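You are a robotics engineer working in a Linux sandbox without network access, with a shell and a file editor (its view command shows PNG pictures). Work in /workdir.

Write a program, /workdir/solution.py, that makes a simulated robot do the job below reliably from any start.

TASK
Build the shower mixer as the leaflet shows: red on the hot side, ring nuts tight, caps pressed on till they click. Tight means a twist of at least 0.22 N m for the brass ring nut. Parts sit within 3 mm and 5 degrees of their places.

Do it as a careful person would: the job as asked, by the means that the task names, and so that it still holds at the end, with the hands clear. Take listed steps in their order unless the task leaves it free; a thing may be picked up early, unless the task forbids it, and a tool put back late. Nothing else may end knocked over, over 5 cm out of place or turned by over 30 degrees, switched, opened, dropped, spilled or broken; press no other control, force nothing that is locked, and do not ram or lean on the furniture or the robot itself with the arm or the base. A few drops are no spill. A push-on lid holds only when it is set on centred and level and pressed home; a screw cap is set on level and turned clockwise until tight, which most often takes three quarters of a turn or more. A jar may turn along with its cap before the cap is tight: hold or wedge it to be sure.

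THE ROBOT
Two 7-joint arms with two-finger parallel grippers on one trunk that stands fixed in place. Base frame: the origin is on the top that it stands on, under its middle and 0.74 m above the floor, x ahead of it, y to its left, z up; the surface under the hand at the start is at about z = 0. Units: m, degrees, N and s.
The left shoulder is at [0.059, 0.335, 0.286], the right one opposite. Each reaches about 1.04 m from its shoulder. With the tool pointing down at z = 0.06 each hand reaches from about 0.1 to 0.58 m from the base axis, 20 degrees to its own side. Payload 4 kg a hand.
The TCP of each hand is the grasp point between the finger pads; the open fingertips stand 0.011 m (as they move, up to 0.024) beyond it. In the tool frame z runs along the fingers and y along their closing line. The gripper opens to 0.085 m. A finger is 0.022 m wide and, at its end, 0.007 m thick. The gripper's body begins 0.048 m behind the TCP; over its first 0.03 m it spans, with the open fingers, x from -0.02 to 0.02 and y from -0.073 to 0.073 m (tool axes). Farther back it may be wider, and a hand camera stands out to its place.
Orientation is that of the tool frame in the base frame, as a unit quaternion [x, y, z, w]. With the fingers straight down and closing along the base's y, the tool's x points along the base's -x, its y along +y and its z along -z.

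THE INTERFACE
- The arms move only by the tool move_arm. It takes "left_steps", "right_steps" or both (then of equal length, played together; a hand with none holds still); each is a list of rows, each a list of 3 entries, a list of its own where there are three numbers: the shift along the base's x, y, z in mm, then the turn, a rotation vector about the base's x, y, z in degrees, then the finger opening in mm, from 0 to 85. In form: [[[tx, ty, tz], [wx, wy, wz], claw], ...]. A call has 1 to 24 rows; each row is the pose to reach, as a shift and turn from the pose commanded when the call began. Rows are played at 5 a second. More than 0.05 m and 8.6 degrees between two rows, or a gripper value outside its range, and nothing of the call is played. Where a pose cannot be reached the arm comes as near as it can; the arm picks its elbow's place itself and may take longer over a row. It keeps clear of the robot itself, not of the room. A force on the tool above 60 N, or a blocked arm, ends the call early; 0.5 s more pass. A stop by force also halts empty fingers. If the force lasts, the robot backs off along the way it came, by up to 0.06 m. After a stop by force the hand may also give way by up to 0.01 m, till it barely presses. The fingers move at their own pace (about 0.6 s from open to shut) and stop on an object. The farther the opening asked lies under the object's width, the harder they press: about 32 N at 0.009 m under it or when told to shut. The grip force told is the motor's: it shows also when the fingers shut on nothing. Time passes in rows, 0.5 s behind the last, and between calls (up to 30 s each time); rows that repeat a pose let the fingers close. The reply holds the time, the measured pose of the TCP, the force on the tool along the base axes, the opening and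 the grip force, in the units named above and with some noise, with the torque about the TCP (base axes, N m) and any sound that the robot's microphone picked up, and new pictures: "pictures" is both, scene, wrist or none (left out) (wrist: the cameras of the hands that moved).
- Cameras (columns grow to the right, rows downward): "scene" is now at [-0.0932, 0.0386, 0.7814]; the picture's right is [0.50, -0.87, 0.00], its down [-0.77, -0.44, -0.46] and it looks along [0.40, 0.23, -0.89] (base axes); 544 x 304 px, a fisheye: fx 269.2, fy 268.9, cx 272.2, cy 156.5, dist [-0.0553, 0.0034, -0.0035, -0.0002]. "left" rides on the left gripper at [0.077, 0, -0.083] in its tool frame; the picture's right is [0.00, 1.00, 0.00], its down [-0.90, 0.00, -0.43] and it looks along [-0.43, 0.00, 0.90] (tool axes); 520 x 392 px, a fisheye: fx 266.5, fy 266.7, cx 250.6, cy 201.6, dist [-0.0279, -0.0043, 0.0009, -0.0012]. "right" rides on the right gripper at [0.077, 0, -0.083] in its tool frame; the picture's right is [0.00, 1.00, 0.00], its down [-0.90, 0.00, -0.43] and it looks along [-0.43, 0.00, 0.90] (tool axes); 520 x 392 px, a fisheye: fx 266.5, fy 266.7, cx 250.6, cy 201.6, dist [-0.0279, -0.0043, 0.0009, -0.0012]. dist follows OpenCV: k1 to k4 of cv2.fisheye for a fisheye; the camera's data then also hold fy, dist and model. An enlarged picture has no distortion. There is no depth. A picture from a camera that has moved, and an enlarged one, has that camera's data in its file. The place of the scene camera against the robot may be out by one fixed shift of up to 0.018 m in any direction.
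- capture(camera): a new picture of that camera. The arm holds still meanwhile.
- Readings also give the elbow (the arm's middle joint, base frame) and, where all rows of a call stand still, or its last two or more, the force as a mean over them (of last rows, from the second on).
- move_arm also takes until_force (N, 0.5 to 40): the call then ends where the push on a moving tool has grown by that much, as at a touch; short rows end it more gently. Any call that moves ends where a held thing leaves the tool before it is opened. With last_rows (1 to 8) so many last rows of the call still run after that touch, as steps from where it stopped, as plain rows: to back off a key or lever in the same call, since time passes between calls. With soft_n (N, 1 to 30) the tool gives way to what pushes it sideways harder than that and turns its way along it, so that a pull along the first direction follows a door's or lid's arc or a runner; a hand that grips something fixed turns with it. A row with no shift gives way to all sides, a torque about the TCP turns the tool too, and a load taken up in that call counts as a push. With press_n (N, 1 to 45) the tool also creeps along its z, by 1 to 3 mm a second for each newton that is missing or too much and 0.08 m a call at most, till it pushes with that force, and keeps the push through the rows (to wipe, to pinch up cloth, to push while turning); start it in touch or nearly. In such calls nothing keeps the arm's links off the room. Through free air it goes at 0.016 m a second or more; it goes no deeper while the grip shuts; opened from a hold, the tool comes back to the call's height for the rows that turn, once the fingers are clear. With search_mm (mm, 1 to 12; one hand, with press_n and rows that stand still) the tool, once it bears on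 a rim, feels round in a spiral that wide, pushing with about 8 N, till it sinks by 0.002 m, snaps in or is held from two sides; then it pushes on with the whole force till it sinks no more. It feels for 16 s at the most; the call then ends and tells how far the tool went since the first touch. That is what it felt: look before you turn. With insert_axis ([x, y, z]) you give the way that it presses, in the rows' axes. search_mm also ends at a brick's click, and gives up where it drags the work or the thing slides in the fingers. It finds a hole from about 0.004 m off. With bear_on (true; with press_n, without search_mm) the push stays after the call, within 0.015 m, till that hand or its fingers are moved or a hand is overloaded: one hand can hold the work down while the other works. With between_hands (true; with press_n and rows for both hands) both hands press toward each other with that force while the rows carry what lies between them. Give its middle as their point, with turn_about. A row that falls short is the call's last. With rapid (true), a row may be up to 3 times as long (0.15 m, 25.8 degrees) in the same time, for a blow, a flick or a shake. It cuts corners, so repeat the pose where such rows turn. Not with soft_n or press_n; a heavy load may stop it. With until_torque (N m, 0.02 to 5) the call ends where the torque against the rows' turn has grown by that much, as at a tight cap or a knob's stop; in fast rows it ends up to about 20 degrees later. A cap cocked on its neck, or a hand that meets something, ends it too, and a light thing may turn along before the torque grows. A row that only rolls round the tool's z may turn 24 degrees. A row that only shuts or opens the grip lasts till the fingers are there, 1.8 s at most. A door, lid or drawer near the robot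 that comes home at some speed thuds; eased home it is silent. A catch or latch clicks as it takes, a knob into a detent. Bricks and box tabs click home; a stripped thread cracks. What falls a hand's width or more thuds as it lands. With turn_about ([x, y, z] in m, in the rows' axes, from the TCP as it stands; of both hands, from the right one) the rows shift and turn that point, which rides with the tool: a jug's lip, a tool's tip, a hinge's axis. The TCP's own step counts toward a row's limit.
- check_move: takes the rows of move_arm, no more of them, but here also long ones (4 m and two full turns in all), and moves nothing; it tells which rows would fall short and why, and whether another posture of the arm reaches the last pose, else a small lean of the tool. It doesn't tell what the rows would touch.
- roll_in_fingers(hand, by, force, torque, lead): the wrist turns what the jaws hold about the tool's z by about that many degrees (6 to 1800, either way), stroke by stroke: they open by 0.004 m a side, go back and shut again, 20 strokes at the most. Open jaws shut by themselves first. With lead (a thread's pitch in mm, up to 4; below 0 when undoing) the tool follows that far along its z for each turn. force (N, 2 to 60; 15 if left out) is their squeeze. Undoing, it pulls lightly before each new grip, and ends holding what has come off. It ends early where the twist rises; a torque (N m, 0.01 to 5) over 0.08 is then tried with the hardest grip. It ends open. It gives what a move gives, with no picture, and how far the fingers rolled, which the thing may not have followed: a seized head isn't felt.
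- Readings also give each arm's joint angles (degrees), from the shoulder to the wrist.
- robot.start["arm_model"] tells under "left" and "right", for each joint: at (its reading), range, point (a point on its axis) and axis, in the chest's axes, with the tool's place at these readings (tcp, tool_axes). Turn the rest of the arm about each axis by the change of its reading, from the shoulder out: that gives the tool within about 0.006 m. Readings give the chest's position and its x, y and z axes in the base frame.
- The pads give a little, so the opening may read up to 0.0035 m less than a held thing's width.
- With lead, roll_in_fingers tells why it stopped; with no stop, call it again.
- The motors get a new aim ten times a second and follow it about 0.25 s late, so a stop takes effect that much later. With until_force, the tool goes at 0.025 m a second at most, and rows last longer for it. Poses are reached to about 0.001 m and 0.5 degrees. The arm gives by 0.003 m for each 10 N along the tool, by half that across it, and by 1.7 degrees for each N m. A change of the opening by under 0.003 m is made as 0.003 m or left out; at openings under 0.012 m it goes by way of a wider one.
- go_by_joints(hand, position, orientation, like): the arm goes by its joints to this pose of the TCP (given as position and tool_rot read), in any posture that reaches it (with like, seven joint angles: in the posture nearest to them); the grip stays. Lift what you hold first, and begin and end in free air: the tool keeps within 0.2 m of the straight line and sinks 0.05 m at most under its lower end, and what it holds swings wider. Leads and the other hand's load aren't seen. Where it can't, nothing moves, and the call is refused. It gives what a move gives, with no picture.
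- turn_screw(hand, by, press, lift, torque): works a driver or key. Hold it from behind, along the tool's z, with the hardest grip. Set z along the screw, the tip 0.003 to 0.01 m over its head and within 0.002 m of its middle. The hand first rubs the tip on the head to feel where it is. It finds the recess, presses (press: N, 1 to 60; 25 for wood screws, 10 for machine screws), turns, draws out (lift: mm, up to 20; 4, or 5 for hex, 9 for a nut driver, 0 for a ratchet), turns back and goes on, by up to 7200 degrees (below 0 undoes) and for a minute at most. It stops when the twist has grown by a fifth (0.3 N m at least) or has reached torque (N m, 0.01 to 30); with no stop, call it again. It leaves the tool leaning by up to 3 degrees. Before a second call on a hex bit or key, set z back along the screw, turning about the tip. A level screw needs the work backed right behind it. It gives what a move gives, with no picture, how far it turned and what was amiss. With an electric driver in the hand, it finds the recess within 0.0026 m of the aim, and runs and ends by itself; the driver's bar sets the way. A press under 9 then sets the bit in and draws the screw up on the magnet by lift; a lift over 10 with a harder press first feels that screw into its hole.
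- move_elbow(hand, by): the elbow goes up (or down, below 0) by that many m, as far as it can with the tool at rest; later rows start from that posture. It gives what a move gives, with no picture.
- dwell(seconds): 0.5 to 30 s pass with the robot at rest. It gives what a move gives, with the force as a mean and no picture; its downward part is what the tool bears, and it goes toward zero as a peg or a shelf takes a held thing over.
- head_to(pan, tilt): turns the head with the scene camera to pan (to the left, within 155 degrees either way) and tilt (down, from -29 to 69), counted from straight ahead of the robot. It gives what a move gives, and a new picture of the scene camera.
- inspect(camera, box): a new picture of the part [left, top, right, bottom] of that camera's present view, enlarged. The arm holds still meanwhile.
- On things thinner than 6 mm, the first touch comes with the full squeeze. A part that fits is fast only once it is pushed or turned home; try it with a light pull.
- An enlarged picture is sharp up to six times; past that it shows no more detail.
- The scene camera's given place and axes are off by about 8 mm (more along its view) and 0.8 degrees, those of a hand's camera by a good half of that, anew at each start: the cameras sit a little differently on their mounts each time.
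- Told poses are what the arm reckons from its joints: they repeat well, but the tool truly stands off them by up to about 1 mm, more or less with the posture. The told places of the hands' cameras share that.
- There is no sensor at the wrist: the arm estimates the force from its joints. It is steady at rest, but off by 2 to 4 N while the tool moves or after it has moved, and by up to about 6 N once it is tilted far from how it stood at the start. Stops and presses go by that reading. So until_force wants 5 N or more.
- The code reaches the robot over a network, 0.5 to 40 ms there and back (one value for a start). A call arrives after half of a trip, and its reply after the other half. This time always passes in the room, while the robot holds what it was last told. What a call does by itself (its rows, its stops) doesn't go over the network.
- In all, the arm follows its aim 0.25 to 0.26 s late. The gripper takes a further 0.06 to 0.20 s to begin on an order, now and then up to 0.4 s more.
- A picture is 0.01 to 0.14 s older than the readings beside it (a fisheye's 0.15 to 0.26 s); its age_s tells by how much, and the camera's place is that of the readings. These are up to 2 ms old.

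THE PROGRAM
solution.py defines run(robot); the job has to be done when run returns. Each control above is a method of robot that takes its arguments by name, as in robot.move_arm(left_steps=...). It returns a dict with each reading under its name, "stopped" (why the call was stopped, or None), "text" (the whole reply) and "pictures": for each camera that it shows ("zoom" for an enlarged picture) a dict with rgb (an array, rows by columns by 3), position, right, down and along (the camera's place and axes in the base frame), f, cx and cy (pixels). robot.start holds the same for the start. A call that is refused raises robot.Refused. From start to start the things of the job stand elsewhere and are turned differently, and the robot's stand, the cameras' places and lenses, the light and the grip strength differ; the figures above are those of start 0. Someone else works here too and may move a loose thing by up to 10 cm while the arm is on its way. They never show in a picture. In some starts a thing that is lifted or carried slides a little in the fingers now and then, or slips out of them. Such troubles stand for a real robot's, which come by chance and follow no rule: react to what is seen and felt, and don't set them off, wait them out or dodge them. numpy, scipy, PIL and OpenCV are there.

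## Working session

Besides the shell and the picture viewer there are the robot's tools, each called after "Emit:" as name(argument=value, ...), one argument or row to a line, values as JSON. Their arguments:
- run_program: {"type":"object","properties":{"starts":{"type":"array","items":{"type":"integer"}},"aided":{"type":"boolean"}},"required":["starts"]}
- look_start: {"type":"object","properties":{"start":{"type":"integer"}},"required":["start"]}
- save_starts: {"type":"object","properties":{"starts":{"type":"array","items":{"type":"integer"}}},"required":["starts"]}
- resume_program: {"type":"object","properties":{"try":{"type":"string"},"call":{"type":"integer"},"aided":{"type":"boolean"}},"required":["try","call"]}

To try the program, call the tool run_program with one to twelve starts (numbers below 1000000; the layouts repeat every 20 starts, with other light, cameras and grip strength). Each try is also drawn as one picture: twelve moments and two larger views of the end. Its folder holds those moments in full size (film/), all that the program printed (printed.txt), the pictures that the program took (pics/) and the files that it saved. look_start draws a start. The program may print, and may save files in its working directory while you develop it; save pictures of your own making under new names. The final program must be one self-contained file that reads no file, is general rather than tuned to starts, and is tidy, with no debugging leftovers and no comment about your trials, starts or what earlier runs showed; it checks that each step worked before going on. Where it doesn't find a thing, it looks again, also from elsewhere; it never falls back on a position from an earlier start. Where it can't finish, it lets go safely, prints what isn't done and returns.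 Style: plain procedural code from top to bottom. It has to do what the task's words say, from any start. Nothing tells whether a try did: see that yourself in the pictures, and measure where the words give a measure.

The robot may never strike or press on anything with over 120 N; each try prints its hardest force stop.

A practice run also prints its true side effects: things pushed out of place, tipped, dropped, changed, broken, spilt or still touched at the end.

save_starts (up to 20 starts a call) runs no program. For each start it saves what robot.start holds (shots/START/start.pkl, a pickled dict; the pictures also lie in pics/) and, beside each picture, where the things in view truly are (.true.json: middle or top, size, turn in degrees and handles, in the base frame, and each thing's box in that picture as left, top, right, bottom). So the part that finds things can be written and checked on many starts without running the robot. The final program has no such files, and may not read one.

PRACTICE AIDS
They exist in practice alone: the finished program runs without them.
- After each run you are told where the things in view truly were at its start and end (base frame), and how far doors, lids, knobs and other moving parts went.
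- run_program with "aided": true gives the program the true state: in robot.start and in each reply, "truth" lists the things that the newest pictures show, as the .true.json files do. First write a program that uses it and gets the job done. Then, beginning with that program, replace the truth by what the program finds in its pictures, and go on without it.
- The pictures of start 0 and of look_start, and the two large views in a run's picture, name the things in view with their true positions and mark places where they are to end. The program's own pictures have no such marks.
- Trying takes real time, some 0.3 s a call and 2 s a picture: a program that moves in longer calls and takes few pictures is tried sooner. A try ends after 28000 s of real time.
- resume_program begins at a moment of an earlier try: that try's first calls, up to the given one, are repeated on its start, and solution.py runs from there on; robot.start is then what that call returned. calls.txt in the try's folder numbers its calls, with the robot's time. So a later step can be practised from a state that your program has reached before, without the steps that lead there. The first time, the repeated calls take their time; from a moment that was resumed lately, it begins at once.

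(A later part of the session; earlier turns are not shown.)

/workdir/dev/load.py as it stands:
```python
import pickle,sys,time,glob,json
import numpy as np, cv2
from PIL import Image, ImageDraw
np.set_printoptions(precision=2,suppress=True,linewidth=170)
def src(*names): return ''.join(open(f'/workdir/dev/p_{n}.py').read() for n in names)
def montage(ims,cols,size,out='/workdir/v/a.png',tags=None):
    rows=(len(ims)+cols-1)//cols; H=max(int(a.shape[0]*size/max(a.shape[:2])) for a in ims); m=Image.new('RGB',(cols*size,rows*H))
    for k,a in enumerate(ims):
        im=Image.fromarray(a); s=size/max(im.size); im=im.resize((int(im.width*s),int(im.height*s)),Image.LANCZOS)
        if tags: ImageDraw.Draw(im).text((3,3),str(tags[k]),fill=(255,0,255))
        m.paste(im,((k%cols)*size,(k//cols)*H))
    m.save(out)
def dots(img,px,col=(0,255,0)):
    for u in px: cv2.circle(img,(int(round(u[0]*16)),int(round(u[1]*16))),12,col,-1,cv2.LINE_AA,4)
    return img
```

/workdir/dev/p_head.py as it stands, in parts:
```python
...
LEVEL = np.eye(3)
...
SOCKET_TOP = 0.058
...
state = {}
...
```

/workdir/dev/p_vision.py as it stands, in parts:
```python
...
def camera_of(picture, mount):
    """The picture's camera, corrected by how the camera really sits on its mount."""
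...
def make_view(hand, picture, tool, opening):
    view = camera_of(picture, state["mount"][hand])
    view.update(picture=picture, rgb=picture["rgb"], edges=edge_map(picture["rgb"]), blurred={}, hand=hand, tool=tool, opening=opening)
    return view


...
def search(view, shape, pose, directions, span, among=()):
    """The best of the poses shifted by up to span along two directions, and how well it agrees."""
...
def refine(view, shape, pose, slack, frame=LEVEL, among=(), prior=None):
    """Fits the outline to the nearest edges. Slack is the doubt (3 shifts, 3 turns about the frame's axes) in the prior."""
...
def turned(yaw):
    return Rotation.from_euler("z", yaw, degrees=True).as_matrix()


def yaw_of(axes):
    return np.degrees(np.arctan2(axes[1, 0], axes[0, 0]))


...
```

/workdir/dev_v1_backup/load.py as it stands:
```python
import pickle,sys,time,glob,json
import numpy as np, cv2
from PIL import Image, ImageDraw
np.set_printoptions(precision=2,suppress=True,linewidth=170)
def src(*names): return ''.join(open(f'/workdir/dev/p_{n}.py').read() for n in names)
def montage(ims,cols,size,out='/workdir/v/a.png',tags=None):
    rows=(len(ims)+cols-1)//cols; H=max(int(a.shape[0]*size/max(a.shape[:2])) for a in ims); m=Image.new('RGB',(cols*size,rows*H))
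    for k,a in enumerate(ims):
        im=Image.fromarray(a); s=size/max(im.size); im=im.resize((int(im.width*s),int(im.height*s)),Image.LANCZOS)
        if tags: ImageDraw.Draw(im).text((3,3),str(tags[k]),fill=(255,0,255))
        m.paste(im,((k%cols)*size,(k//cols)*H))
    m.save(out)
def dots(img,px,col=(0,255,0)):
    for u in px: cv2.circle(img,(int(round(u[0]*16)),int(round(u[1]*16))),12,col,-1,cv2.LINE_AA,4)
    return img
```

```bash
cd /workdir && awk '/CHECKPOINT s6/{f=1} f' runs/025_start25/log.txt | cut -c1-250 | head -60
```

```text
# CHECKPOINT s6 237
# plan plate [0.3536 -0.1613 0.01244] ((10.13, right, 0, 84.83, 91.5), (11.94, right, 5, 84.83, 91.5))
238 move r t672.8 p[309.0 44.8 190.2] hd-33.0 ln-0.4 rl0.1 F[-0.5 -1.1 1.8] T[-0.05 0.11 -0.21] w66.0 g0.0 j[68 26 17 97 -9 59 -81] e0.66  
239 go_b r t680.4 p[354.1 -161.6 189.8] hd85.1 ln0.1 rl-0.1 F[-0.7 -0.4 0.3] T[-0.11 0.11 0.01] w66.0 g0.1 j[29 13 -1 116 0 51 55] e0.70  
241 view 47
# sight plate [346 -158.4 12.34] [-7.539 2.865 -0.09731] 0.2835
242 go_b r t686.2 p[364.6 -161.4 348.5] hd-0.0 ln-7.8 rl-0.1 F[0.3 2.5 0.0] T[-0.35 0.08 -0.14] w66.0 g0.1 j[28 10 3 88 -4 89 -25] e0.70  
244 view 48
# scan pl.plate[353, -157, 13]1.21 pl.handle[213, -163, 4]1.21 pl.sleeve[281, -158, 4]1.14 pl.sleeve[280, -87, 4]1.13 pl.handle[212, -83, 4]1.03 pl.divert[245, -238, 4]0.83 re.index [203, 374, 4]1.03 bl.index [208, 444, 4]0.98
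# plan plate [0.3533 -0.157 0.01258] ((13.74, left, 0, 270.5, 271.5), (14.65, left, 5, 270.5, 271.5))
245 go_b r t692.6 p[319.0 -605.3 346.0] hd-20.0 ln0.2 rl0.2 F[-0.1 0.9 -0.2] T[-0.09 0.04 -0.06] w66.0 g0.1 j[-44 9 3 89 -1 82 28] e0.70  
246 go_b l t695.6 p[299.8 308.0 216.8] hd-35.2 ln0.1 rl0.1 F[-0.5 0.5 0.4] T[-0.15 -0.13 0.04] w73.9 g0.0 j[-9 -2 -13 127 0 55 31] e0.71  
247 go_b l t699.2 p[352.9 -156.9 189.9] hd-89.5 ln-0.0 rl-0.2 F[-1.1 0.4 0.7] T[-0.09 0.03 -0.07] w73.9 g0.0 j[58 40 -2 69 1 70 30] e0.61  
249 view 49
# sight plate [345.4 -159.6 12.6] [-7.9 -2.628 0.01504] 0.2819
250 go_b l t705.4 p[364.7 -156.7 348.2] hd0.2 ln-7.7 rl0.0 F[-1.1 -0.2 0.6] T[-0.09 -0.26 0.08] w73.9 g0.1 j[54 44 -1 35 -6 106 -57] e0.59  
252 view 50
# scan pl.sleeve[287, -84, 4]1.24 pl.handle[220, -72, 4]1.23 pl.plate[353, -160, 13]1.23 pl.handle[212, -152, 4]1.23 pl.sleeve[281, -153, 4]1.20 pl.divert[236, -229, 4]0.98 re.index [203, 374, 4]1.03 bl.index [208, 444, 4]0.98
# plan plate [0.353 -0.1599 0.01254] ((62.9, left, 0, 264.8, 271.5), (64.75, left, 5, 264.8, 271.5))
253 go_b l t713.2 p[353.3 -160.0 190.4] hd-95.4 ln0.1 rl-0.1 F[-1.1 0.4 0.8] T[0.04 -0.29 0.08] w73.9 g0.3 j[58 41 -2 69 1 71 36] e0.60  
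255 view 51
# sight plate [352.6 -160 12.69] [-0.458 -0.1019 0.148] 0.8748
256 move l t716.0 p[352.6 -159.8 50.1] hd-95.4 ln0.0 rl-0.2 F[-0.9 0.8 0.1] T[-0.15 -0.32 -0.01] w66.0 g0.1 j[58 50 -2 78 2 52 35] e0.55  
258 view 52
# sight plate [352.9 -159.9 12.85] [0.3112 0.07671 0.1629] 0.8087
259 move l t718.7 p[352.9 -160.1 30.6] hd-95.4 ln0.0 rl-0.2 F[-0.8 -0.1 -0.2] T[0.01 -0.25 0.06] w66.0 g0.0 j[58 52 -2 78 2 50 35] e0.54 {'until_force': 7} 
260 move l t720.0 p[352.5 -160.3 30.5] hd-94.9 ln-0.1 rl0.2 F[-1.6 0.2 -0.7] T[-0.08 -0.42 0.1] w56.4 g41.1 j[58 52 -2 78 2 50 34] e0.54  
261 move l t722.0 p[352.5 -160.0 190.2] hd-94.9 ln-0.1 rl0.1 F[-1.8 0.5 -1.3] T[-0.03 -0.31 -0.12] w56.4 g41.2 j[58 41 -1 69 1 70 35] e0.60  
262 go_b l t725.1 p[244.9 118.9 189.6] hd-88.4 ln-0.3 rl0.3 F[-1.4 0.3 -0.9] T[-0.06 -0.23 0.12] w56.4 g40.3 j[47 6 -2 125 1 49 39] e0.70  
263 move l t726.3 p[245.0 119.0 150.3] hd-88.4 ln-0.3 rl0.2 F[-1.5 -0.1 -0.8] T[0.04 -0.32 0.04] w56.4 g40.6 j[47 11 -2 129 1 40 38] e0.70  
265 view 53
# held plate [0.2358 -0.9937 0.2213] [-0.05744 0.2263 0.1685] 0.7282
267 view 54
# target [1.533 -1.179 0.07132] 0.7238
268 move l t730.0 p[310.8 117.6 141.3] hd-87.9 ln-0.3 rl0.2 F[-1.7 -0.1 -1.4] T[-0.07 -0.31 0.08] w56.4 g41.2 j[42 17 3 122 -1 41 48] e0.69  
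269 move l t732.7 p[311.3 117.6 105.9] hd-87.9 ln-0.2 rl0.1 F[-0.9 0.9 0.4] T[-0.15 -0.19 0.02] w56.4 g41.1 j[42 22 2 125 -1 34 49] e0.68 {'until_force': 7} >> stopped in row 11 (left hand): TOUCH
# foot [312.3 117.9 88.03]
270 move l t739.8 p[311.7 119.6 81.6] hd-90.0 ln-0.5 rl0.3 F[-0.9 0.5 -0.1] T[-0.09 -0.14 0.01] w55.9 g41.1 j[42 25 2 126 0 29 50] e0.67 {'press_n': 10 'search_mm': 3 'insert_axis': [0 0 -1]} >> the left tool went since the first touch: [0.0005 0.002
# foot [312.8 119.9 63.73]
271 move l t740.9 p[311.7 119.6 81.6] hd-90.0 ln-0.5 rl0.3 F[-1.0 0.4 -0.2] T[-0.03 -0.16 0.09] w68.4 g0.0 j[42 25 2 126 0 29 50] e0.67  
272 move l t742.2 p[312.0 119.7 171.0] hd-90.1 ln-0.4 rl0.4 F[-1.0 -0.4 -0.8] T[0.13 -0.36 -0.03] w68.4 g0.0 j[41 14 1 120 0 47 50] e0.69  
274 view 55
# check [-0.9432 0.9105 1.274] [0.07875 0.07997 -0.4292] 0.3211
275 move l t744.0 p[311.2 120.2 190.1] hd-90.2 ln-0.6 rl0.4 F[-1.6 0.5 -1.8] T[0.04 -0.28 -0.15] w68.4 g0.1 j[41 12 1 118 1 51 50] e0.70  
276 go_b l t747.1 p[301.6 388.8 348.1] hd0.0 ln-7.7 rl0.0 F[-0.2 -0.7 0.7] T[-0.04 -0.21 -0.04] w68.4 g0.1 j[-10 -3 2 102 2 88 12] e0.71  
278 view 56
# tray small tray [0.274 0.4031 0.011] 86.22 (0.713, 0.4891)
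# scan re.index [203, 374, 4]1.09 bl.index [209, 444, 4]1.02 pl.sleeve[287, -84, 4]1.24 pl.handle[220, -72, 4]1.23 pl.handle[212, -152, 4]1.23 pl.sleeve[281, -153, 4]1.20 pl.divert[236, -229, 4]0.98
279 go_b l t753.4 p[301.7 118.8 348.0] hd0.0 ln-7.7 rl0.1 F[-0.3 -0.2 0.2] T[-0.06 -0.23 -0.08] w68.4 g0.1 j[36 6 -1 93 -4 87 -36] e0.70  
281 view 57
# scan pl.handle[212, -75, 4]1.04 re.index [203, 374, 4]1.09 bl.index [209, 444, 4]1.02 pl.sleeve[287, -84, 4]1.24 pl.handle[212, -152, 4]1.23 pl.sleeve[281, -153, 4]1.20 pl.divert[236, -229, 4]0.98
282 go_b l t759.0 p[302.0 -171.0 348.2] hd0.0 ln-8.3 rl0.1 F[-0.1 0.2 -0.6] T[-0.04 -0.11 0.02] w68.4 g0.0 j[59 39 -2 43 -6 102 -62] e0.61  
284 view 58
# tray large tray [0.2839 -0.1566 0.011] 84.59 (0.5329, 0.76)
# scan pl.sleeve[288, -85, 4]1.26 pl.sleeve[282, -155, 4]1.24 pl.handle[221, -74, 4]1.16 pl.handle[213, -154, 4]1.16 pl.divert[237, -231, 4]0.97 re.index [203, 374, 4]1.09 bl.index [209, 444, 4]1.02
285 go_b l t766.6 p[294.6 399.1 348.3] hd69.9 ln-7.9 rl-0.1 F[-1.3 0.3 0.2] T[-0.11 -0.39 0.02] w68.4 g0.0 j[-23 -5 1 104 -6 86 -46] e0.70  
287 view 59
# tray small tray [0.2749 0.4061 0.011] 86.33 (0.733, 0.4402)
# scan re.index [203, 375, 4]1.04 bl.index [208, 445, 4]0.90 pl.sleeve[288, -85, 4]1.26 pl.sleeve[282, -155, 4]1.24 pl.handle[221, -74, 4]1.16 pl.handle[213, -154, 4]1.16 pl.divert[237, -231, 4]0.97
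288 go_b l t773.4 p[293.9 129.5 348.2] hd70.1 ln-7.8 rl0.0 F[-0.6 0.4 -0.7] T[0.05 -0.1 0.04] w68.4 g0.1 j[21 -2 -12 101 -8 79 -101] e0.71  
```

View /workdir/v/a.png

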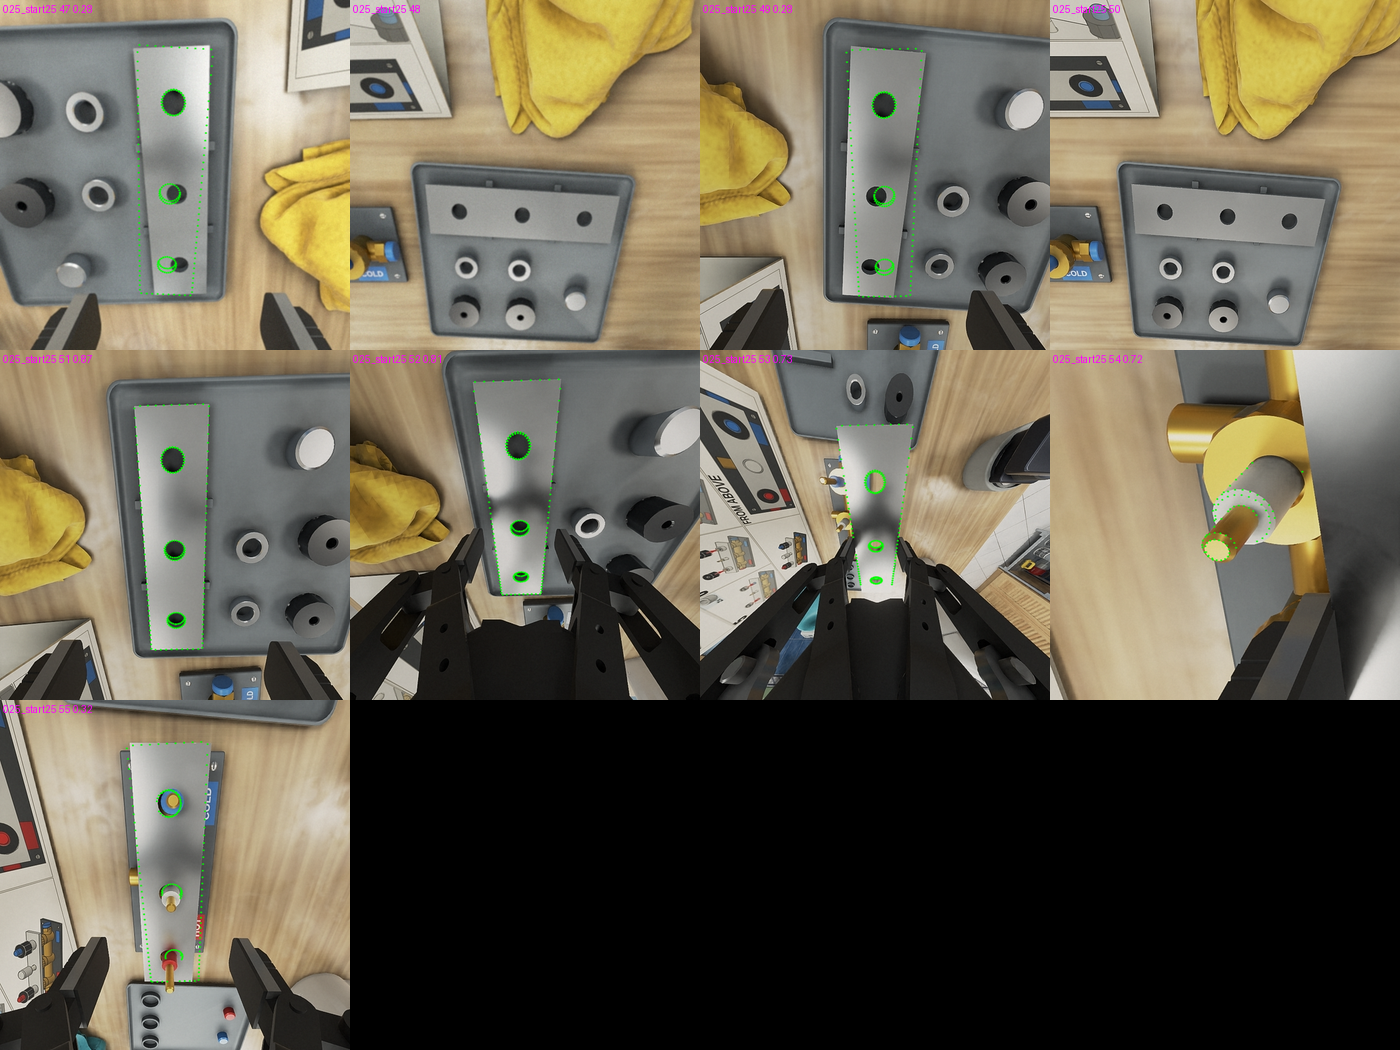

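```bash
cd /workdir && head -60 runs/025_start25/log.txt | grep "^#" | cut -c1-200; for s in 22 23 26 27 71; do grep -E "^# (body|mount)" runs/025_start$s/log.txt | cut -c1-160; done; python3 dev/lv.py 025_start25 0:11 | tail -3; ls runs/025_start25
```

```text
# body [0.3176 0.1181 0.06413] 89.5 0.8256 (red, blue)
# cal right [-6.251 1.987 11.75] 89.91 0.6275
# cal right [-8.304 2.905 12.39] 90.12 0.7605
# cal right [-7.527 3.13 9.19] 90.12 0.5921
# cal right [-7.058 1.485 12.67] 90.14 0.7562
# cal right [-9.111 3.258 11.56] 89.92 0.6765
# mount right [-2.316 -2.659 11.17] [0.4441 1.331 -3.559] [309.5 119.3] 93.81 8.23
# cal left [2.442 4.179 7.784] 92.55 0.5712
# cal left [6.605 1.567 6.905] 92.74 0.5307
# cal left [5.707 -5.054 6.838] 92.83 0.4861
# cal left [-1.827 -5.28 7.033] 92.41 0.5304
# cal left [-3.796 0.9917 8.06] 92.58 0.5204
# mount left [-0.7094 1.99 8.695] [-0.06161 -0.426 0.9923] [310.2 119.7] 91.5 2.422
# tray small tray [0.274 0.4031 0.011] 86.13 (0.7419, 0.3802)
# scan br.nut[267, 337, 4]1.34 br.nut[271, 405, 4]1.34 br.nut[276, 472, 4]1.32 re.long c[343, 400, 4]1.06 re.index [203, 374, 4]1.03 bl.long c[348, 460, 4]1.01 bl.index [208, 444, 4]0.98 pl.short [406
# scan pl.handle[210, -77, 0]1.00 pl.short [413, 293, 0]0.99 br.nut[267, 337, 4]1.34 br.nut[271, 405, 4]1.34 br.nut[276, 472, 4]1.32 re.long c[343, 400, 4]1.06 re.index [203, 374, 4]1.03 bl.long c[348
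# tray large tray [0.2841 -0.1563 0.011] 84.6 (0.4602, 0.7577)
# scan pl.plate[354, -161, 12]1.33 pl.sleeve[282, -155, 4]1.22 pl.sleeve[288, -85, 4]1.20 pl.handle[213, -153, 4]1.14 pl.handle[221, -74, 4]1.13 pl.divert[237, -231, 4]0.97 pl.short [413, 293, 0]0.99 
# CHECKPOINT s0 54
# plan long cartridge [0.3434 0.4001 0.004] ((21.85, left, 0, 45, 331.5), (22.44, left, 5, 60, 339))
# body [0.3088 0.1166 0.05141] 90.09 0.7647 (red, blue)
# mount right [4.154 3.594 -1.897] [0.09809 0.4413 -0.7247] [309.6 120.3] 90.71 2.723
# mount left [-3.748 4.002 -5.536] [0.1862 0.2773 -0.6022] [309.4 119.4] 90.75 1.47
# body [0.3066 0.1245 0.05314] 89.49 0.7943 (red, blue)
# mount right [2.085 5.227 -3.886] [-0.06707 0.528 -0.2009] [311.2 120.4] 90.2 0.9097
# mount left [2.989 -0.7326 -5.58] [0.04329 0.3016 -0.5406] [310.6 120.1] 90.16 1.171
# body [0.3098 0.2131 0.05321] 90.24 0.7616 (red, blue)
# mount right [1.387 2.281 6.757] [0.0654 0.2783 -0.5232] [309.2 220.8] 90.44 0.7149
# mount left [-7.185 3.434 -3.075] [-0.05004 0.2002 -0.6798] [308.6 220.2] 90.9 1.418
# body [0.3084 0.1178 0.05652] 89.44 0.7778 (red, blue)
# mount right [2.591 -1.556 1.085] [0.428 0.06667 0.02884] [309.8 119.1] 90.05 1.288
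# mount left [-2.523 -1.427 -1.616] [-0.006459 0.2888 -0.5285] [310.5 119.1] 90.06 1.189
# body [0.2645 0.1662 0.05738] 89.96 0.8022 (red, blue)
# mount right [-0.641 2.999 12.26] [0.2998 0.3742 -1.221] [259 169.1] 90.9 1.918
# mount left [-3.256 4.061 2.596] [0.02017 0.4229 -1.039] [259.5 168.8] 91.13 2.347
calls.txt
film
film.png
log.pkl
log.txt
pics
printed.txt
solution.py
```

View /workdir/v/a.png

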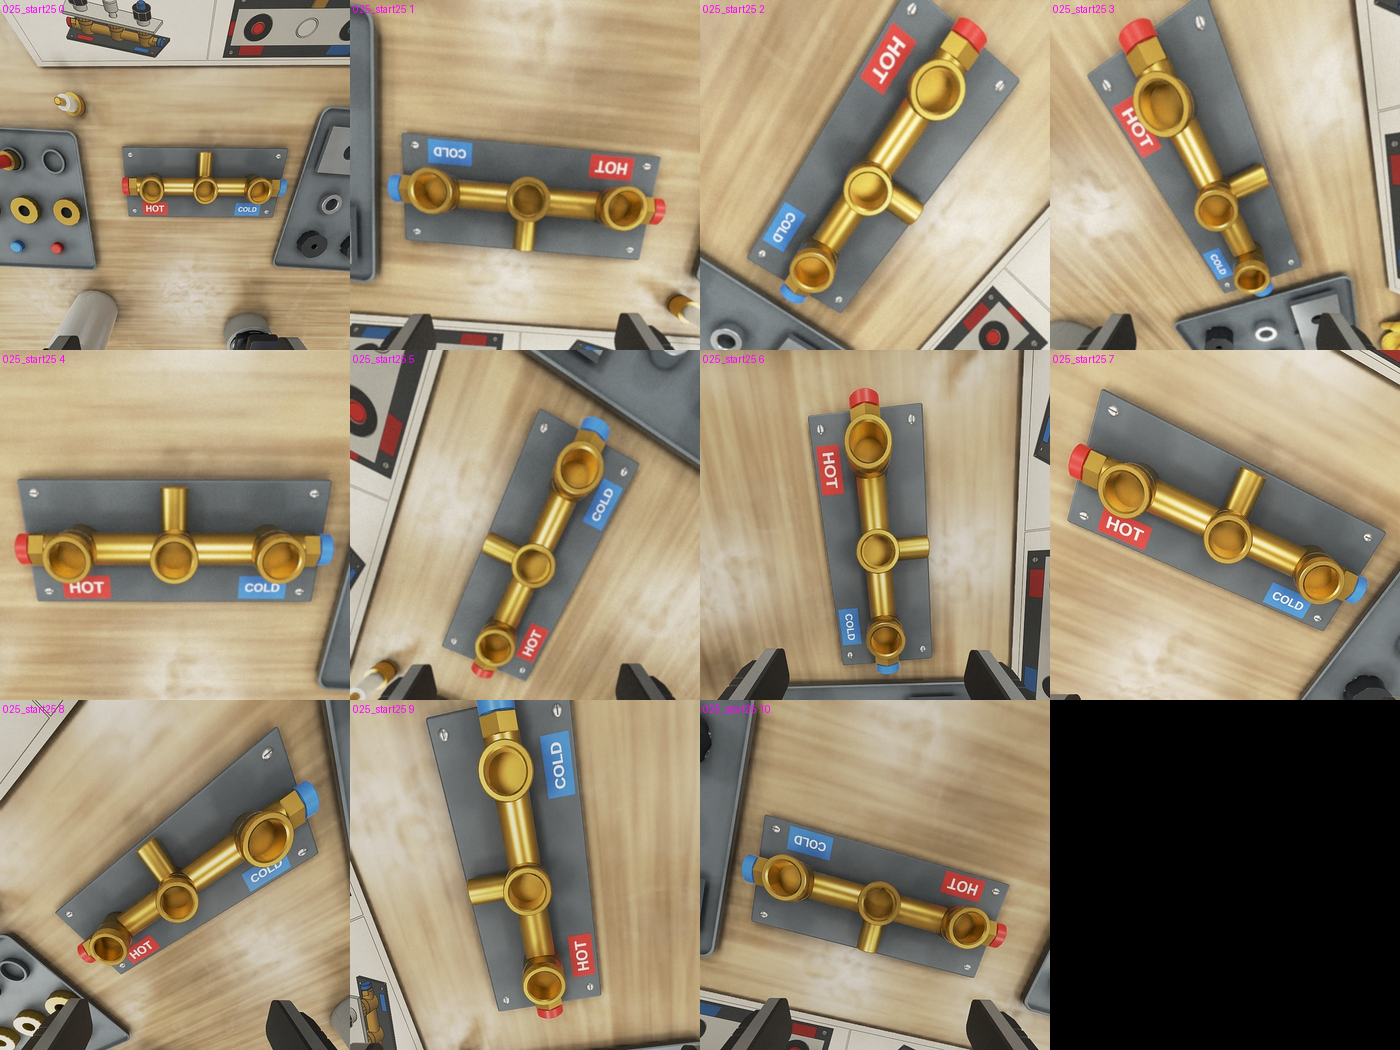

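```bash
cd /workdir && awk '/CHECKPOINT s1 /{f=1} /CHECKPOINT s2 /{f=0} f' runs/025_start27/log.txt | cut -c1-330; python3 - <<'E'
import json,glob
for f in sorted(glob.glob('shots/*/pics/*scene.true.json'))[:40]:
    d=json.load(open(f))
    L=d if isinstance(d,list) else d.get('things',d)
    for t in L:
        if 'body' in t.get('name',''): print(f.split('/')[1],{k:v for k,v in t.items() if k not in('box',)})
E
```

```text
# CHECKPOINT s1 76
# plan short cartridge [0.4042 0.343 0] ((25.87, left, 0, 150, 315.1), (27.7, left, 10, 52.5, 315.1))
77 move l t159.9 p[310.8 194.0 190.2] hd-29.8 ln-0.2 rl-0.3 F[-0.3 0.5 -1.0] T[-0.03 -0.16 0.05] w27.5 g0.1 j[26 6 -2 124 0 50 2] e0.70  
78 go_b l t168.1 p[404.2 342.8 189.9] hd150.0 ln0.0 rl-0.1 F[-0.2 -1.1 -0.8] T[0.23 -0.2 0.14] w27.5 g0.1 j[2 13 5 115 -1 52 -146] e0.69  
80 view 18
# sight short cartridge [403.7 343.1 0.1237] [-0.5486 0.08019 0.1237] 0.7571
81 move l t170.6 p[403.2 343.1 100.8] hd149.9 ln0.0 rl-0.1 F[0.2 -0.3 0.1] T[0.04 -0.06 0.04] w27.5 g0.1 j[0 24 2 123 -2 34 -146] e0.67  
83 view 19
# sight short cartridge [403.5 343.3 0.5354] [-0.1446 0.1913 0.4117] 0.6981
84 move l t174.8 p[403.6 343.2 49.2] hd149.9 ln0.0 rl-0.1 F[-0.7 -0.6 0.6] T[-0.01 -0.14 0.09] w27.5 g0.0 j[-1 31 2 125 -3 24 -145] e0.65 {'until_force': 7} 
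85 move l t176.2 p[403.5 343.2 49.2] hd149.9 ln0.0 rl-0.1 F[-0.8 -0.4 0.7] T[-0.06 -0.14 0.09] w15.6 g37.4 j[-1 31 2 125 -3 24 -145] e0.65  
86 move l t177.9 p[403.5 343.2 190.6] hd149.9 ln0.0 rl-0.1 F[0.2 0.1 -2.2] T[-0.02 -0.1 0.04] w15.6 g38.2 j[0 13 3 115 -1 52 -147] e0.69  
87 go_b l t186.2 p[310.9 119.2 189.5] hd-45.0 ln0.1 rl0.0 F[-0.9 0.4 -1.3] T[-0.15 -0.17 0.12] w15.6 g37.7 j[40 12 0 118 0 51 5] e0.70  
88 move l t187.6 p[309.8 119.1 122.2] hd-44.9 ln0.1 rl0.0 F[-0.1 0.4 -0.7] T[-0.15 0.06 -0.02] w15.6 g38.1 j[40 19 0 124 0 37 5] e0.68  
90 view 20
# held short cartridge [1.606 0.5443 3.019] [0.03168 0.1266 0] 0.6984
# target [-0.5846 0.2204 0.02469] 0.7914
91 move l t189.7 p[309.3 121.1 117.2] hd-44.9 ln-0.3 rl-0.2 F[0.5 0.1 -0.8] T[-0.05 0.08 -0.02] w15.6 g38.0 j[39 20 0 124 0 36 6] e0.68  
92 move l t191.1 p[309.9 120.2 106.0] hd-44.9 ln-0.2 rl-0.3 F[0.2 -1.3 -2.3] T[-0.05 -0.03 0.07] w15.6 g38.0 j[39 22 0 125 0 34 6] e0.68 {'until_force': 7} >> stopped in row 5 (left hand): TOUCH
# foot [310.3 118.6 54.31]
93 move l t194.1 p[310.0 120.0 88.9] hd-44.9 ln-0.2 rl-0.3 F[-3.8 1.3 20.7] T[0.26 0.02 0.2] w15.6 g37.5 j[39 24 0 126 0 30 6] e0.67 {'press_n': 22 'insert_axis': [0 0 -1]} 
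# foot [310.4 118.4 37.21]
94 move l t197.0 p[310.0 120.0 88.9] hd-44.9 ln-0.1 rl-0.3 F[-4.3 1.7 23.2] T[0.25 -0.02 0.22] w15.6 g37.6 j[39 24 0 126 0 30 6] e0.67 {'press_n': 24 'insert_axis': [0 0 -1]} 
# foot [310.5 118.4 37.22]
95 move l t199.6 p[310.6 119.3 82.6] hd-44.9 ln0.0 rl-0.1 F[-0.2 -0.7 0.8] T[0.07 0.04 0.19] w15.6 g37.9 j[40 25 0 127 0 29 5] e0.67 {'press_n': 30 'insert_axis': [0 0 -1]} >> stopped in row 11 (left hand): the force on the tool passed its limit at 60 N (the readings are from after the stop)
# foot [311.3 117.7 30.92]
96 move l t200.7 p[310.6 119.4 82.5] hd-44.9 ln0.0 rl-0.1 F[0.0 0.2 0.5] T[-0.07 0.04 0.2] w27.5 g0.2 j[40 25 0 127 0 29 5] e0.67  
97 move l t202.0 p[310.8 119.2 170.5] hd-44.9 ln0.2 rl-0.2 F[-1.0 -0.6 -0.3] T[0.01 -0.26 0.08] w27.5 g0.0 j[39 13 -1 120 0 47 5] e0.69  
99 view 21
# check [0.5636 -0.5179 0.3075] [-0.1339 -0.2071 0] 0.7565
12 {'name': 'shower mixer body', 'centre': [0.31, 0.12, 0.029], 'size': [0.24, 0.1, 0.058], 'yaw': -90.0, 'tilt': 0, 'foot_top_z': [0.0, 0.058]}
17 {'name': 'shower mixer body', 'centre': [0.31, 0.12, 0.029], 'size': [0.24, 0.1, 0.058], 'yaw': -90.0, 'tilt': 0, 'foot_top_z': [0.0, 0.058]}
18 {'name': 'shower mixer body', 'centre': [0.31, 0.12, 0.029], 'size': [0.24, 0.1, 0.058], 'yaw': -90.0, 'tilt': 0, 'foot_top_z': [0.0, 0.058]}
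5 {'name': 'shower mixer body', 'centre': [0.31, 0.12, 0.029], 'size': [0.24, 0.1, 0.058], 'yaw': -90.0, 'tilt': 0, 'foot_top_z': [0.0, 0.058]}
9 {'name': 'shower mixer body', 'centre': [0.31, 0.12, 0.029], 'size': [0.24, 0.1, 0.058], 'yaw': -90.0, 'tilt': 0, 'foot_top_z': [0.0, 0.058]}
```

```bash
cd /workdir && ls runs | tail -30; cat dev/load.py; cat dev/an.py; nproc
```

```text
008_start17
009_start17
010_start17
011_start17
012_start17
013_start17
014_start17
015_start17
016_start17
017_start17
018_start17
019_start17
020_start20
020_start31
020_start33
021_start31
022_start11
023_start21
023_start24
023_start28
023_start51
024_start13
024_start2
024_start6
025_start22
025_start23
025_start25
025_start26
025_start27
025_start71
import pickle,sys,time,glob,json
import numpy as np, cv2
from PIL import Image, ImageDraw
np.set_printoptions(precision=2,suppress=True,linewidth=170)
def src(*names): return ''.join(open(f'/workdir/dev/p_{n}.py').read() for n in names)
def montage(ims,cols,size,out='/workdir/v/a.png',tags=None):
    rows=(len(ims)+cols-1)//cols; H=max(int(a.shape[0]*size/max(a.shape[:2])) for a in ims); m=Image.new('RGB',(cols*size,rows*H))
    for k,a in enumerate(ims):
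        im=Image.fromarray(a); s=size/max(im.size); im=im.resize((int(im.width*s),int(im.height*s)),Image.LANCZOS)
        if tags: ImageDraw.Draw(im).text((3,3),str(tags[k]),fill=(255,0,255))
        m.paste(im,((k%cols)*size,(k//cols)*H))
    m.save(out)
def dots(img,px,col=(0,255,0)):
    for u in px: cv2.circle(img,(int(round(u[0]*16)),int(round(u[1]*16))),12,col,-1,cv2.LINE_AA,4)
    return img
# an.py RUN... : anomalies of runs
import sys,re,glob
def nums(s): return [float(x) for x in re.findall(r'-?\d+\.?\d*(?:e-?\d+)?',s)]
for d in sorted(sum([glob.glob(f'/workdir/runs/{a}*') for a in sys.argv[1:]],[])):
    print('==',d.split('/')[-1]); step=''; view=''; plans=0
    for l in open(d+'/log.txt'):
        l=l.rstrip(); out=None
        if ' view ' in l and not l.startswith('#'): view=l.split()[-1]
        if l.startswith('# CHECKPOINT'): step=l.split()[2]
        elif l.startswith('# sight'):
            n=nums(l[l.index('['):])
            if n[-1]<0.6 or max(map(abs,n[3:6]))>3.5: out=l
        elif l.startswith('# held'):
            n=nums(l[l.index('['):])
            if n[-1]<0.62 or max(map(abs,n[:3]))>1.6 or max(map(abs,n[3:6]))>1.5: out=l
        elif l.startswith('# target'):
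            n=nums(l)
            if n[-1]<0.55 or max(map(abs,n[:3]))>2.5: out=l
        elif l.startswith('# check'):
            n=nums(l)
            if n[-1]<0.6 or max(map(abs,n[:2]))>2.5 or (abs(n[2])>2 and not 4<n[2]<7) or max(map(abs,n[3:6]))>2: out=l
        elif l.startswith('# mount'):
            if nums(l)[-1]>4.5: out=l
        elif l.startswith('# cal'):
            if nums(l)[-1]<0.6: out=l
        elif l.startswith('# plan'):
            m=re.search(r'\(\(([\d.inf]+)',l)
            if m and float(m.group(1))>90: out=l
        elif l.startswith('# scan'):
            if step: out=l[:60]
        elif l.startswith(('# REF','# Trace','# !')) or 'Error' in l: out=l
        elif not l.startswith('#'):
            m=re.search(r'>> (.*)',l); x=m.group(1) if m else ''
            x=re.sub(r'stopped in row \d+ \(\w+ hand\): TOUCH|heard: snap|fingers rolled: [\d.]+|strokes: \d+|stopped: the twist at the wrist rose to the torque asked for|\|','',x).strip()
            if "'by': 0.3" in l: x=''
            if x or 'search_mm' in l: out=re.sub(r' F\[.*?w',' w',re.sub(r' j\[.*?\]','',l.split('>>')[0]))+' >> '+x.replace('hand out of reach approached as far as the arm can','OOR')
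        if out: print(f'{step} v{view}',out[:260])
2
```

```bash
cd /workdir && cat > dev/t6.py <<'E'
# offline calibration study on logged views
import sys; sys.path.insert(0,'/workdir/dev')
from load import *
def note(*a): pass
def mark(*a): pass
exec(src('head','motion','vision','bench'))
import re
def solve(sights,body,sr,sp,loss):
    def errors(x):
        found = [x[:3] / 0.008, x[3:6] / sr]
        for picture, middle, along in sights:
            camera = camera_of(picture, x[:6])
            found.append((camera["origin"] + camera["axes"] @ middle - np.r_[x[6:8], SOCKET_TOP]) / sp)
            found.append((camera["axes"] @ along - [np.cos(x[8]), np.sin(x[8]), 0]) / 0.003)
        return np.concatenate(found)
    return least_squares(errors, np.r_[np.zeros(6), body[0][:2], np.radians(yaw_of(body[1]))], x_scale=0.001, loss=loss)
for d in sorted(sum([glob.glob(f'/workdir/runs/{a}*') for a in sys.argv[1:]],[])):
    V=pickle.load(open(d+'/log.pkl','rb'))['views']
    L=open(d+'/log.txt').read()
    n=[float(x) for x in re.findall(r'-?\d+\.?\d*',re.search(r'# body (.*)',L).group(1))]
    body=(np.array([n[0],n[1],SOCKET_TOP]),turned(n[3]))
    for hand,ls in (('right',V[1:6]),('left',V[6:11])):
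        state['mount']={hand:np.zeros(6)}
        for depths,span in (((-0.008,0,0.008),0.02),((0,),0.003)):
            sights=[];sc=[]
            for l in ls:
                view=make_view(hand,dict(l['pic'],rgb=cv2.imdecode(l['png'],1)),l['tool'],l['opening'])
                ray=body[0]-view['origin']; ray/=np.linalg.norm(ray)
                fits=[refine(view,'body',search(view,'body',(body[0]+depth*ray,body[1]),LEVEL[:2],span)[0],(0.005,0.005,0.008,1,1,2)) for depth in depths]
                pose,score=max(fits,key=lambda f:f[1]); sc.append(score)
                if score>0.5: sights.append((view["picture"], (pose[0] - view["origin"]) @ view["axes"], pose[1][:, 0] @ view["axes"]))
            fit=solve(sights,body,0.009,np.array([0.0004,0.0004,0.0008]),'soft_l1')
            state['mount'][hand]=fit.x[:6]; body=(np.r_[fit.x[6:8],SOCKET_TOP],turned(np.degrees(fit.x[8])))
            print(d.split('/')[-1],hand[0],fit.x[:3]*1000,np.degrees(fit.x[3:6]),fit.x[6:8]*1000,round(np.degrees(fit.x[8]),2),round(np.abs(fit.fun).max(),1),np.array(sc))
E
python3 dev/t6.py 025 023
```

```text
023_start21 r [-1.21  2.57  3.86] [ 0.18 -0.3  -0.01] [309.77 119.8 ] 89.98 1.1 [0.75 0.81 0.78 0.81 0.8 ]
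023_start21 r [-0.85  2.75  3.94] [ 0.22 -0.37 -0.1 ] [309.76 119.82] 90.05 1.2 [0.75 0.81 0.78 0.81 0.8 ]
023_start21 l [-2.59  1.01 -9.47] [ 0.05 -0.03 -0.16] [309.67 118.79] 90.08 1.2 [0.78 0.8  0.76 0.78 0.75]
023_start21 l [-2.46  1.1  -9.49] [ 0.07 -0.05 -0.2 ] [309.67 118.79] 90.11 1.2 [0.78 0.8  0.76 0.78 0.75]
023_start24 r [ 1.72  1.14 -4.63] [-0.11  0.06 -0.1 ] [310.43 120.74] 89.97 1.5 [0.74 0.79 0.76 0.79 0.79]
023_start24 r [ 1.7   0.97 -4.61] [-0.15  0.06 -0.07] [310.42 120.72] 89.93 1.5 [0.74 0.79 0.76 0.79 0.79]
023_start24 l [ 3.03 -0.58 -5.92] [ 0.17 -0.12 -0.15] [310.59 119.87] 90.19 1.1 [0.78 0.8  0.75 0.77 0.75]
023_start24 l [ 3.27 -0.21 -5.8 ] [ 0.26 -0.16 -0.22] [310.61 119.86] 90.25 1.1 [0.78 0.8  0.75 0.77 0.75]
023_start28 r [-1.93  0.34 11.47] [ 0.23 -0.19 -0.04] [309.81 219.51] 90.49 1.4 [0.73 0.79 0.78 0.81 0.81]
023_start28 r [-1.4   0.57 11.63] [ 0.3  -0.35  0.04] [309.8  219.56] 90.39 1.5 [0.75 0.79 0.78 0.81 0.81]
023_start28 l [ 0.97 -6.59 -1.48] [ 0.23  0.32 -0.05] [309.94 219.83] 89.74 1.4 [0.82 0.82 0.78 0.8  0.77]
023_start28 l [ 0.58 -6.32 -1.43] [0.3  0.4  0.02] [309.94 219.81] 89.68 1.3 [0.82 0.82 0.78 0.8  0.77]
023_start51 r [3.64 0.95 9.97] [-0.03  0.12 -0.17] [260.64 169.88] 90.06 2.3 [0.77 0.81 0.8  0.8  0.81]
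023_start51 r [3.57 0.9  9.96] [-0.04  0.13 -0.17] [260.63 169.88] 90.06 2.4 [0.77 0.81 0.8  0.8  0.81]
023_start51 l [-0.17 -0.38  6.69] [ 0.09  0.28 -0.03] [261.04 170.11] 90.01 0.8 [0.78 0.81 0.77 0.78 0.76]
023_start51 l [-0.46 -0.31  6.73] [0.11 0.34 0.04] [261.04 170.1 ] 89.96 0.8 [0.78 0.81 0.77 0.78 0.76]
025_start22 r [ 4.36  3.77 -1.84] [ 0.13  0.26 -0.18] [309.62 120.31] 90.14 1.2 [0.75 0.79 0.78 0.8  0.8 ]
025_start22 r [ 4.08  3.89 -1.74] [ 0.16  0.32 -0.13] [309.64 120.32] 90.1 1.0 [0.75 0.79 0.78 0.8  0.8 ]
025_start22 l [-3.42  3.88 -5.54] [ 0.16  0.09 -0.13] [309.39 119.36] 90.23 0.7 [0.76 0.78 0.76 0.77 0.74]
025_start22 l [-3.45  4.13 -5.46] [ 0.23  0.09 -0.13] [309.41 119.35] 90.23 0.8 [0.76 0.78 0.76 0.77 0.75]
025_start23 r [ 2.18  5.27 -3.85] [-0.06  0.46 -0.01] [311.16 120.34] 90.0 0.9 [0.76 0.8  0.8  0.78 0.82]
025_start23 r [ 1.63  5.24 -3.81] [-0.06  0.57  0.08] [311.17 120.31] 89.95 1.1 [0.76 0.8  0.8  0.78 0.82]
025_start23 l [ 3.32 -0.76 -5.56] [ 0.02  0.13 -0.13] [310.63 120.13] 89.72 0.8 [0.81 0.81 0.79 0.79 0.78]
025_start23 l [ 3.18 -0.75 -5.48] [ 0.04  0.16 -0.11] [310.63 120.12] 89.7 0.7 [0.81 0.81 0.79 0.79 0.78]
025_start25 r [-0.46 -3.73 11.16] [ 0.23  0.16 -0.41] [309.5 119.7] 90.49 4.5 [0.64 0.76 0.59 0.76 0.68]
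025_start25 r [-0.07 -4.02 12.22] [ 0.13 -0.04  0.01] [309.58 119.94] 90.14 1.5 [0.72 0.76 0.75 0.76 0.77]
025_start25 l [-1.46  1.75 10.11] [-0.06  0.05 -0.2 ] [310.16 119.61] 89.63 1.3 [0.79 0.82 0.77 0.8  0.78]
025_start25 l [-1.46  1.69 10.13] [-0.07  0.05 -0.19] [310.16 119.61] 89.61 1.3 [0.79 0.82 0.77 0.8  0.78]
025_start26 r [1.68 2.37 6.76] [ 0.08  0.11 -0.12] [309.21 220.78] 90.01 0.8 [0.75 0.79 0.74 0.78 0.79]
025_start26 r [1.56 2.46 6.72] [ 0.1   0.13 -0.1 ] [309.21 220.78] 89.99 0.8 [0.75 0.79 0.74 0.78 0.79]
025_start26 l [-6.73  3.33 -3.11] [-0.06 -0.03 -0.18] [308.63 220.27] 90.35 0.8 [0.74 0.74 0.74 0.75 0.75]
025_start26 l [-6.59  3.34 -3.17] [-0.07 -0.05 -0.24] [308.64 220.28] 90.41 0.9 [0.75 0.74 0.74 0.75 0.75]
025_start27 r [ 2.56 -1.54  1.07] [0.43 0.08 0.01] [309.8  119.07] 90.08 0.8 [0.7  0.77 0.74 0.75 0.76]
025_start27 r [ 2.47 -0.9   1.24] [0.6  0.09 0.04] [309.82 119.07] 90.06 1.2 [0.7  0.77 0.74 0.75 0.76]
025_start27 l [-2.32 -1.47 -1.62] [-0.02  0.17 -0.21] [310.46 119.09] 89.72 0.6 [0.76 0.78 0.75 0.77 0.75]
025_start27 l [-2.46 -1.49 -1.64] [-0.02  0.2  -0.19] [310.46 119.1 ] 89.7 0.6 [0.76 0.78 0.75 0.77 0.75]
025_start71 r [ 0.06  2.91 12.22] [ 0.28 -0.04 -0.26] [259.04 169.28] 89.86 1.5 [0.73 0.78 0.73 0.78 0.79]
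025_start71 r [ 0.21  3.09 12.3 ] [ 0.33 -0.06 -0.32] [259.06 169.3 ] 89.9 1.5 [0.73 0.78 0.73 0.78 0.78]
025_start71 l [-2.63  3.81  2.6 ] [-0.03  0.06 -0.2 ] [259.5  168.76] 90.19 1.4 [0.77 0.8  0.76 0.77 0.73]
025_start71 l [-2.6   3.75  2.61] [-0.04  0.06 -0.22] [259.5  168.76] 90.21 1.4 [0.77 0.8  0.76 0.77 0.73]
```

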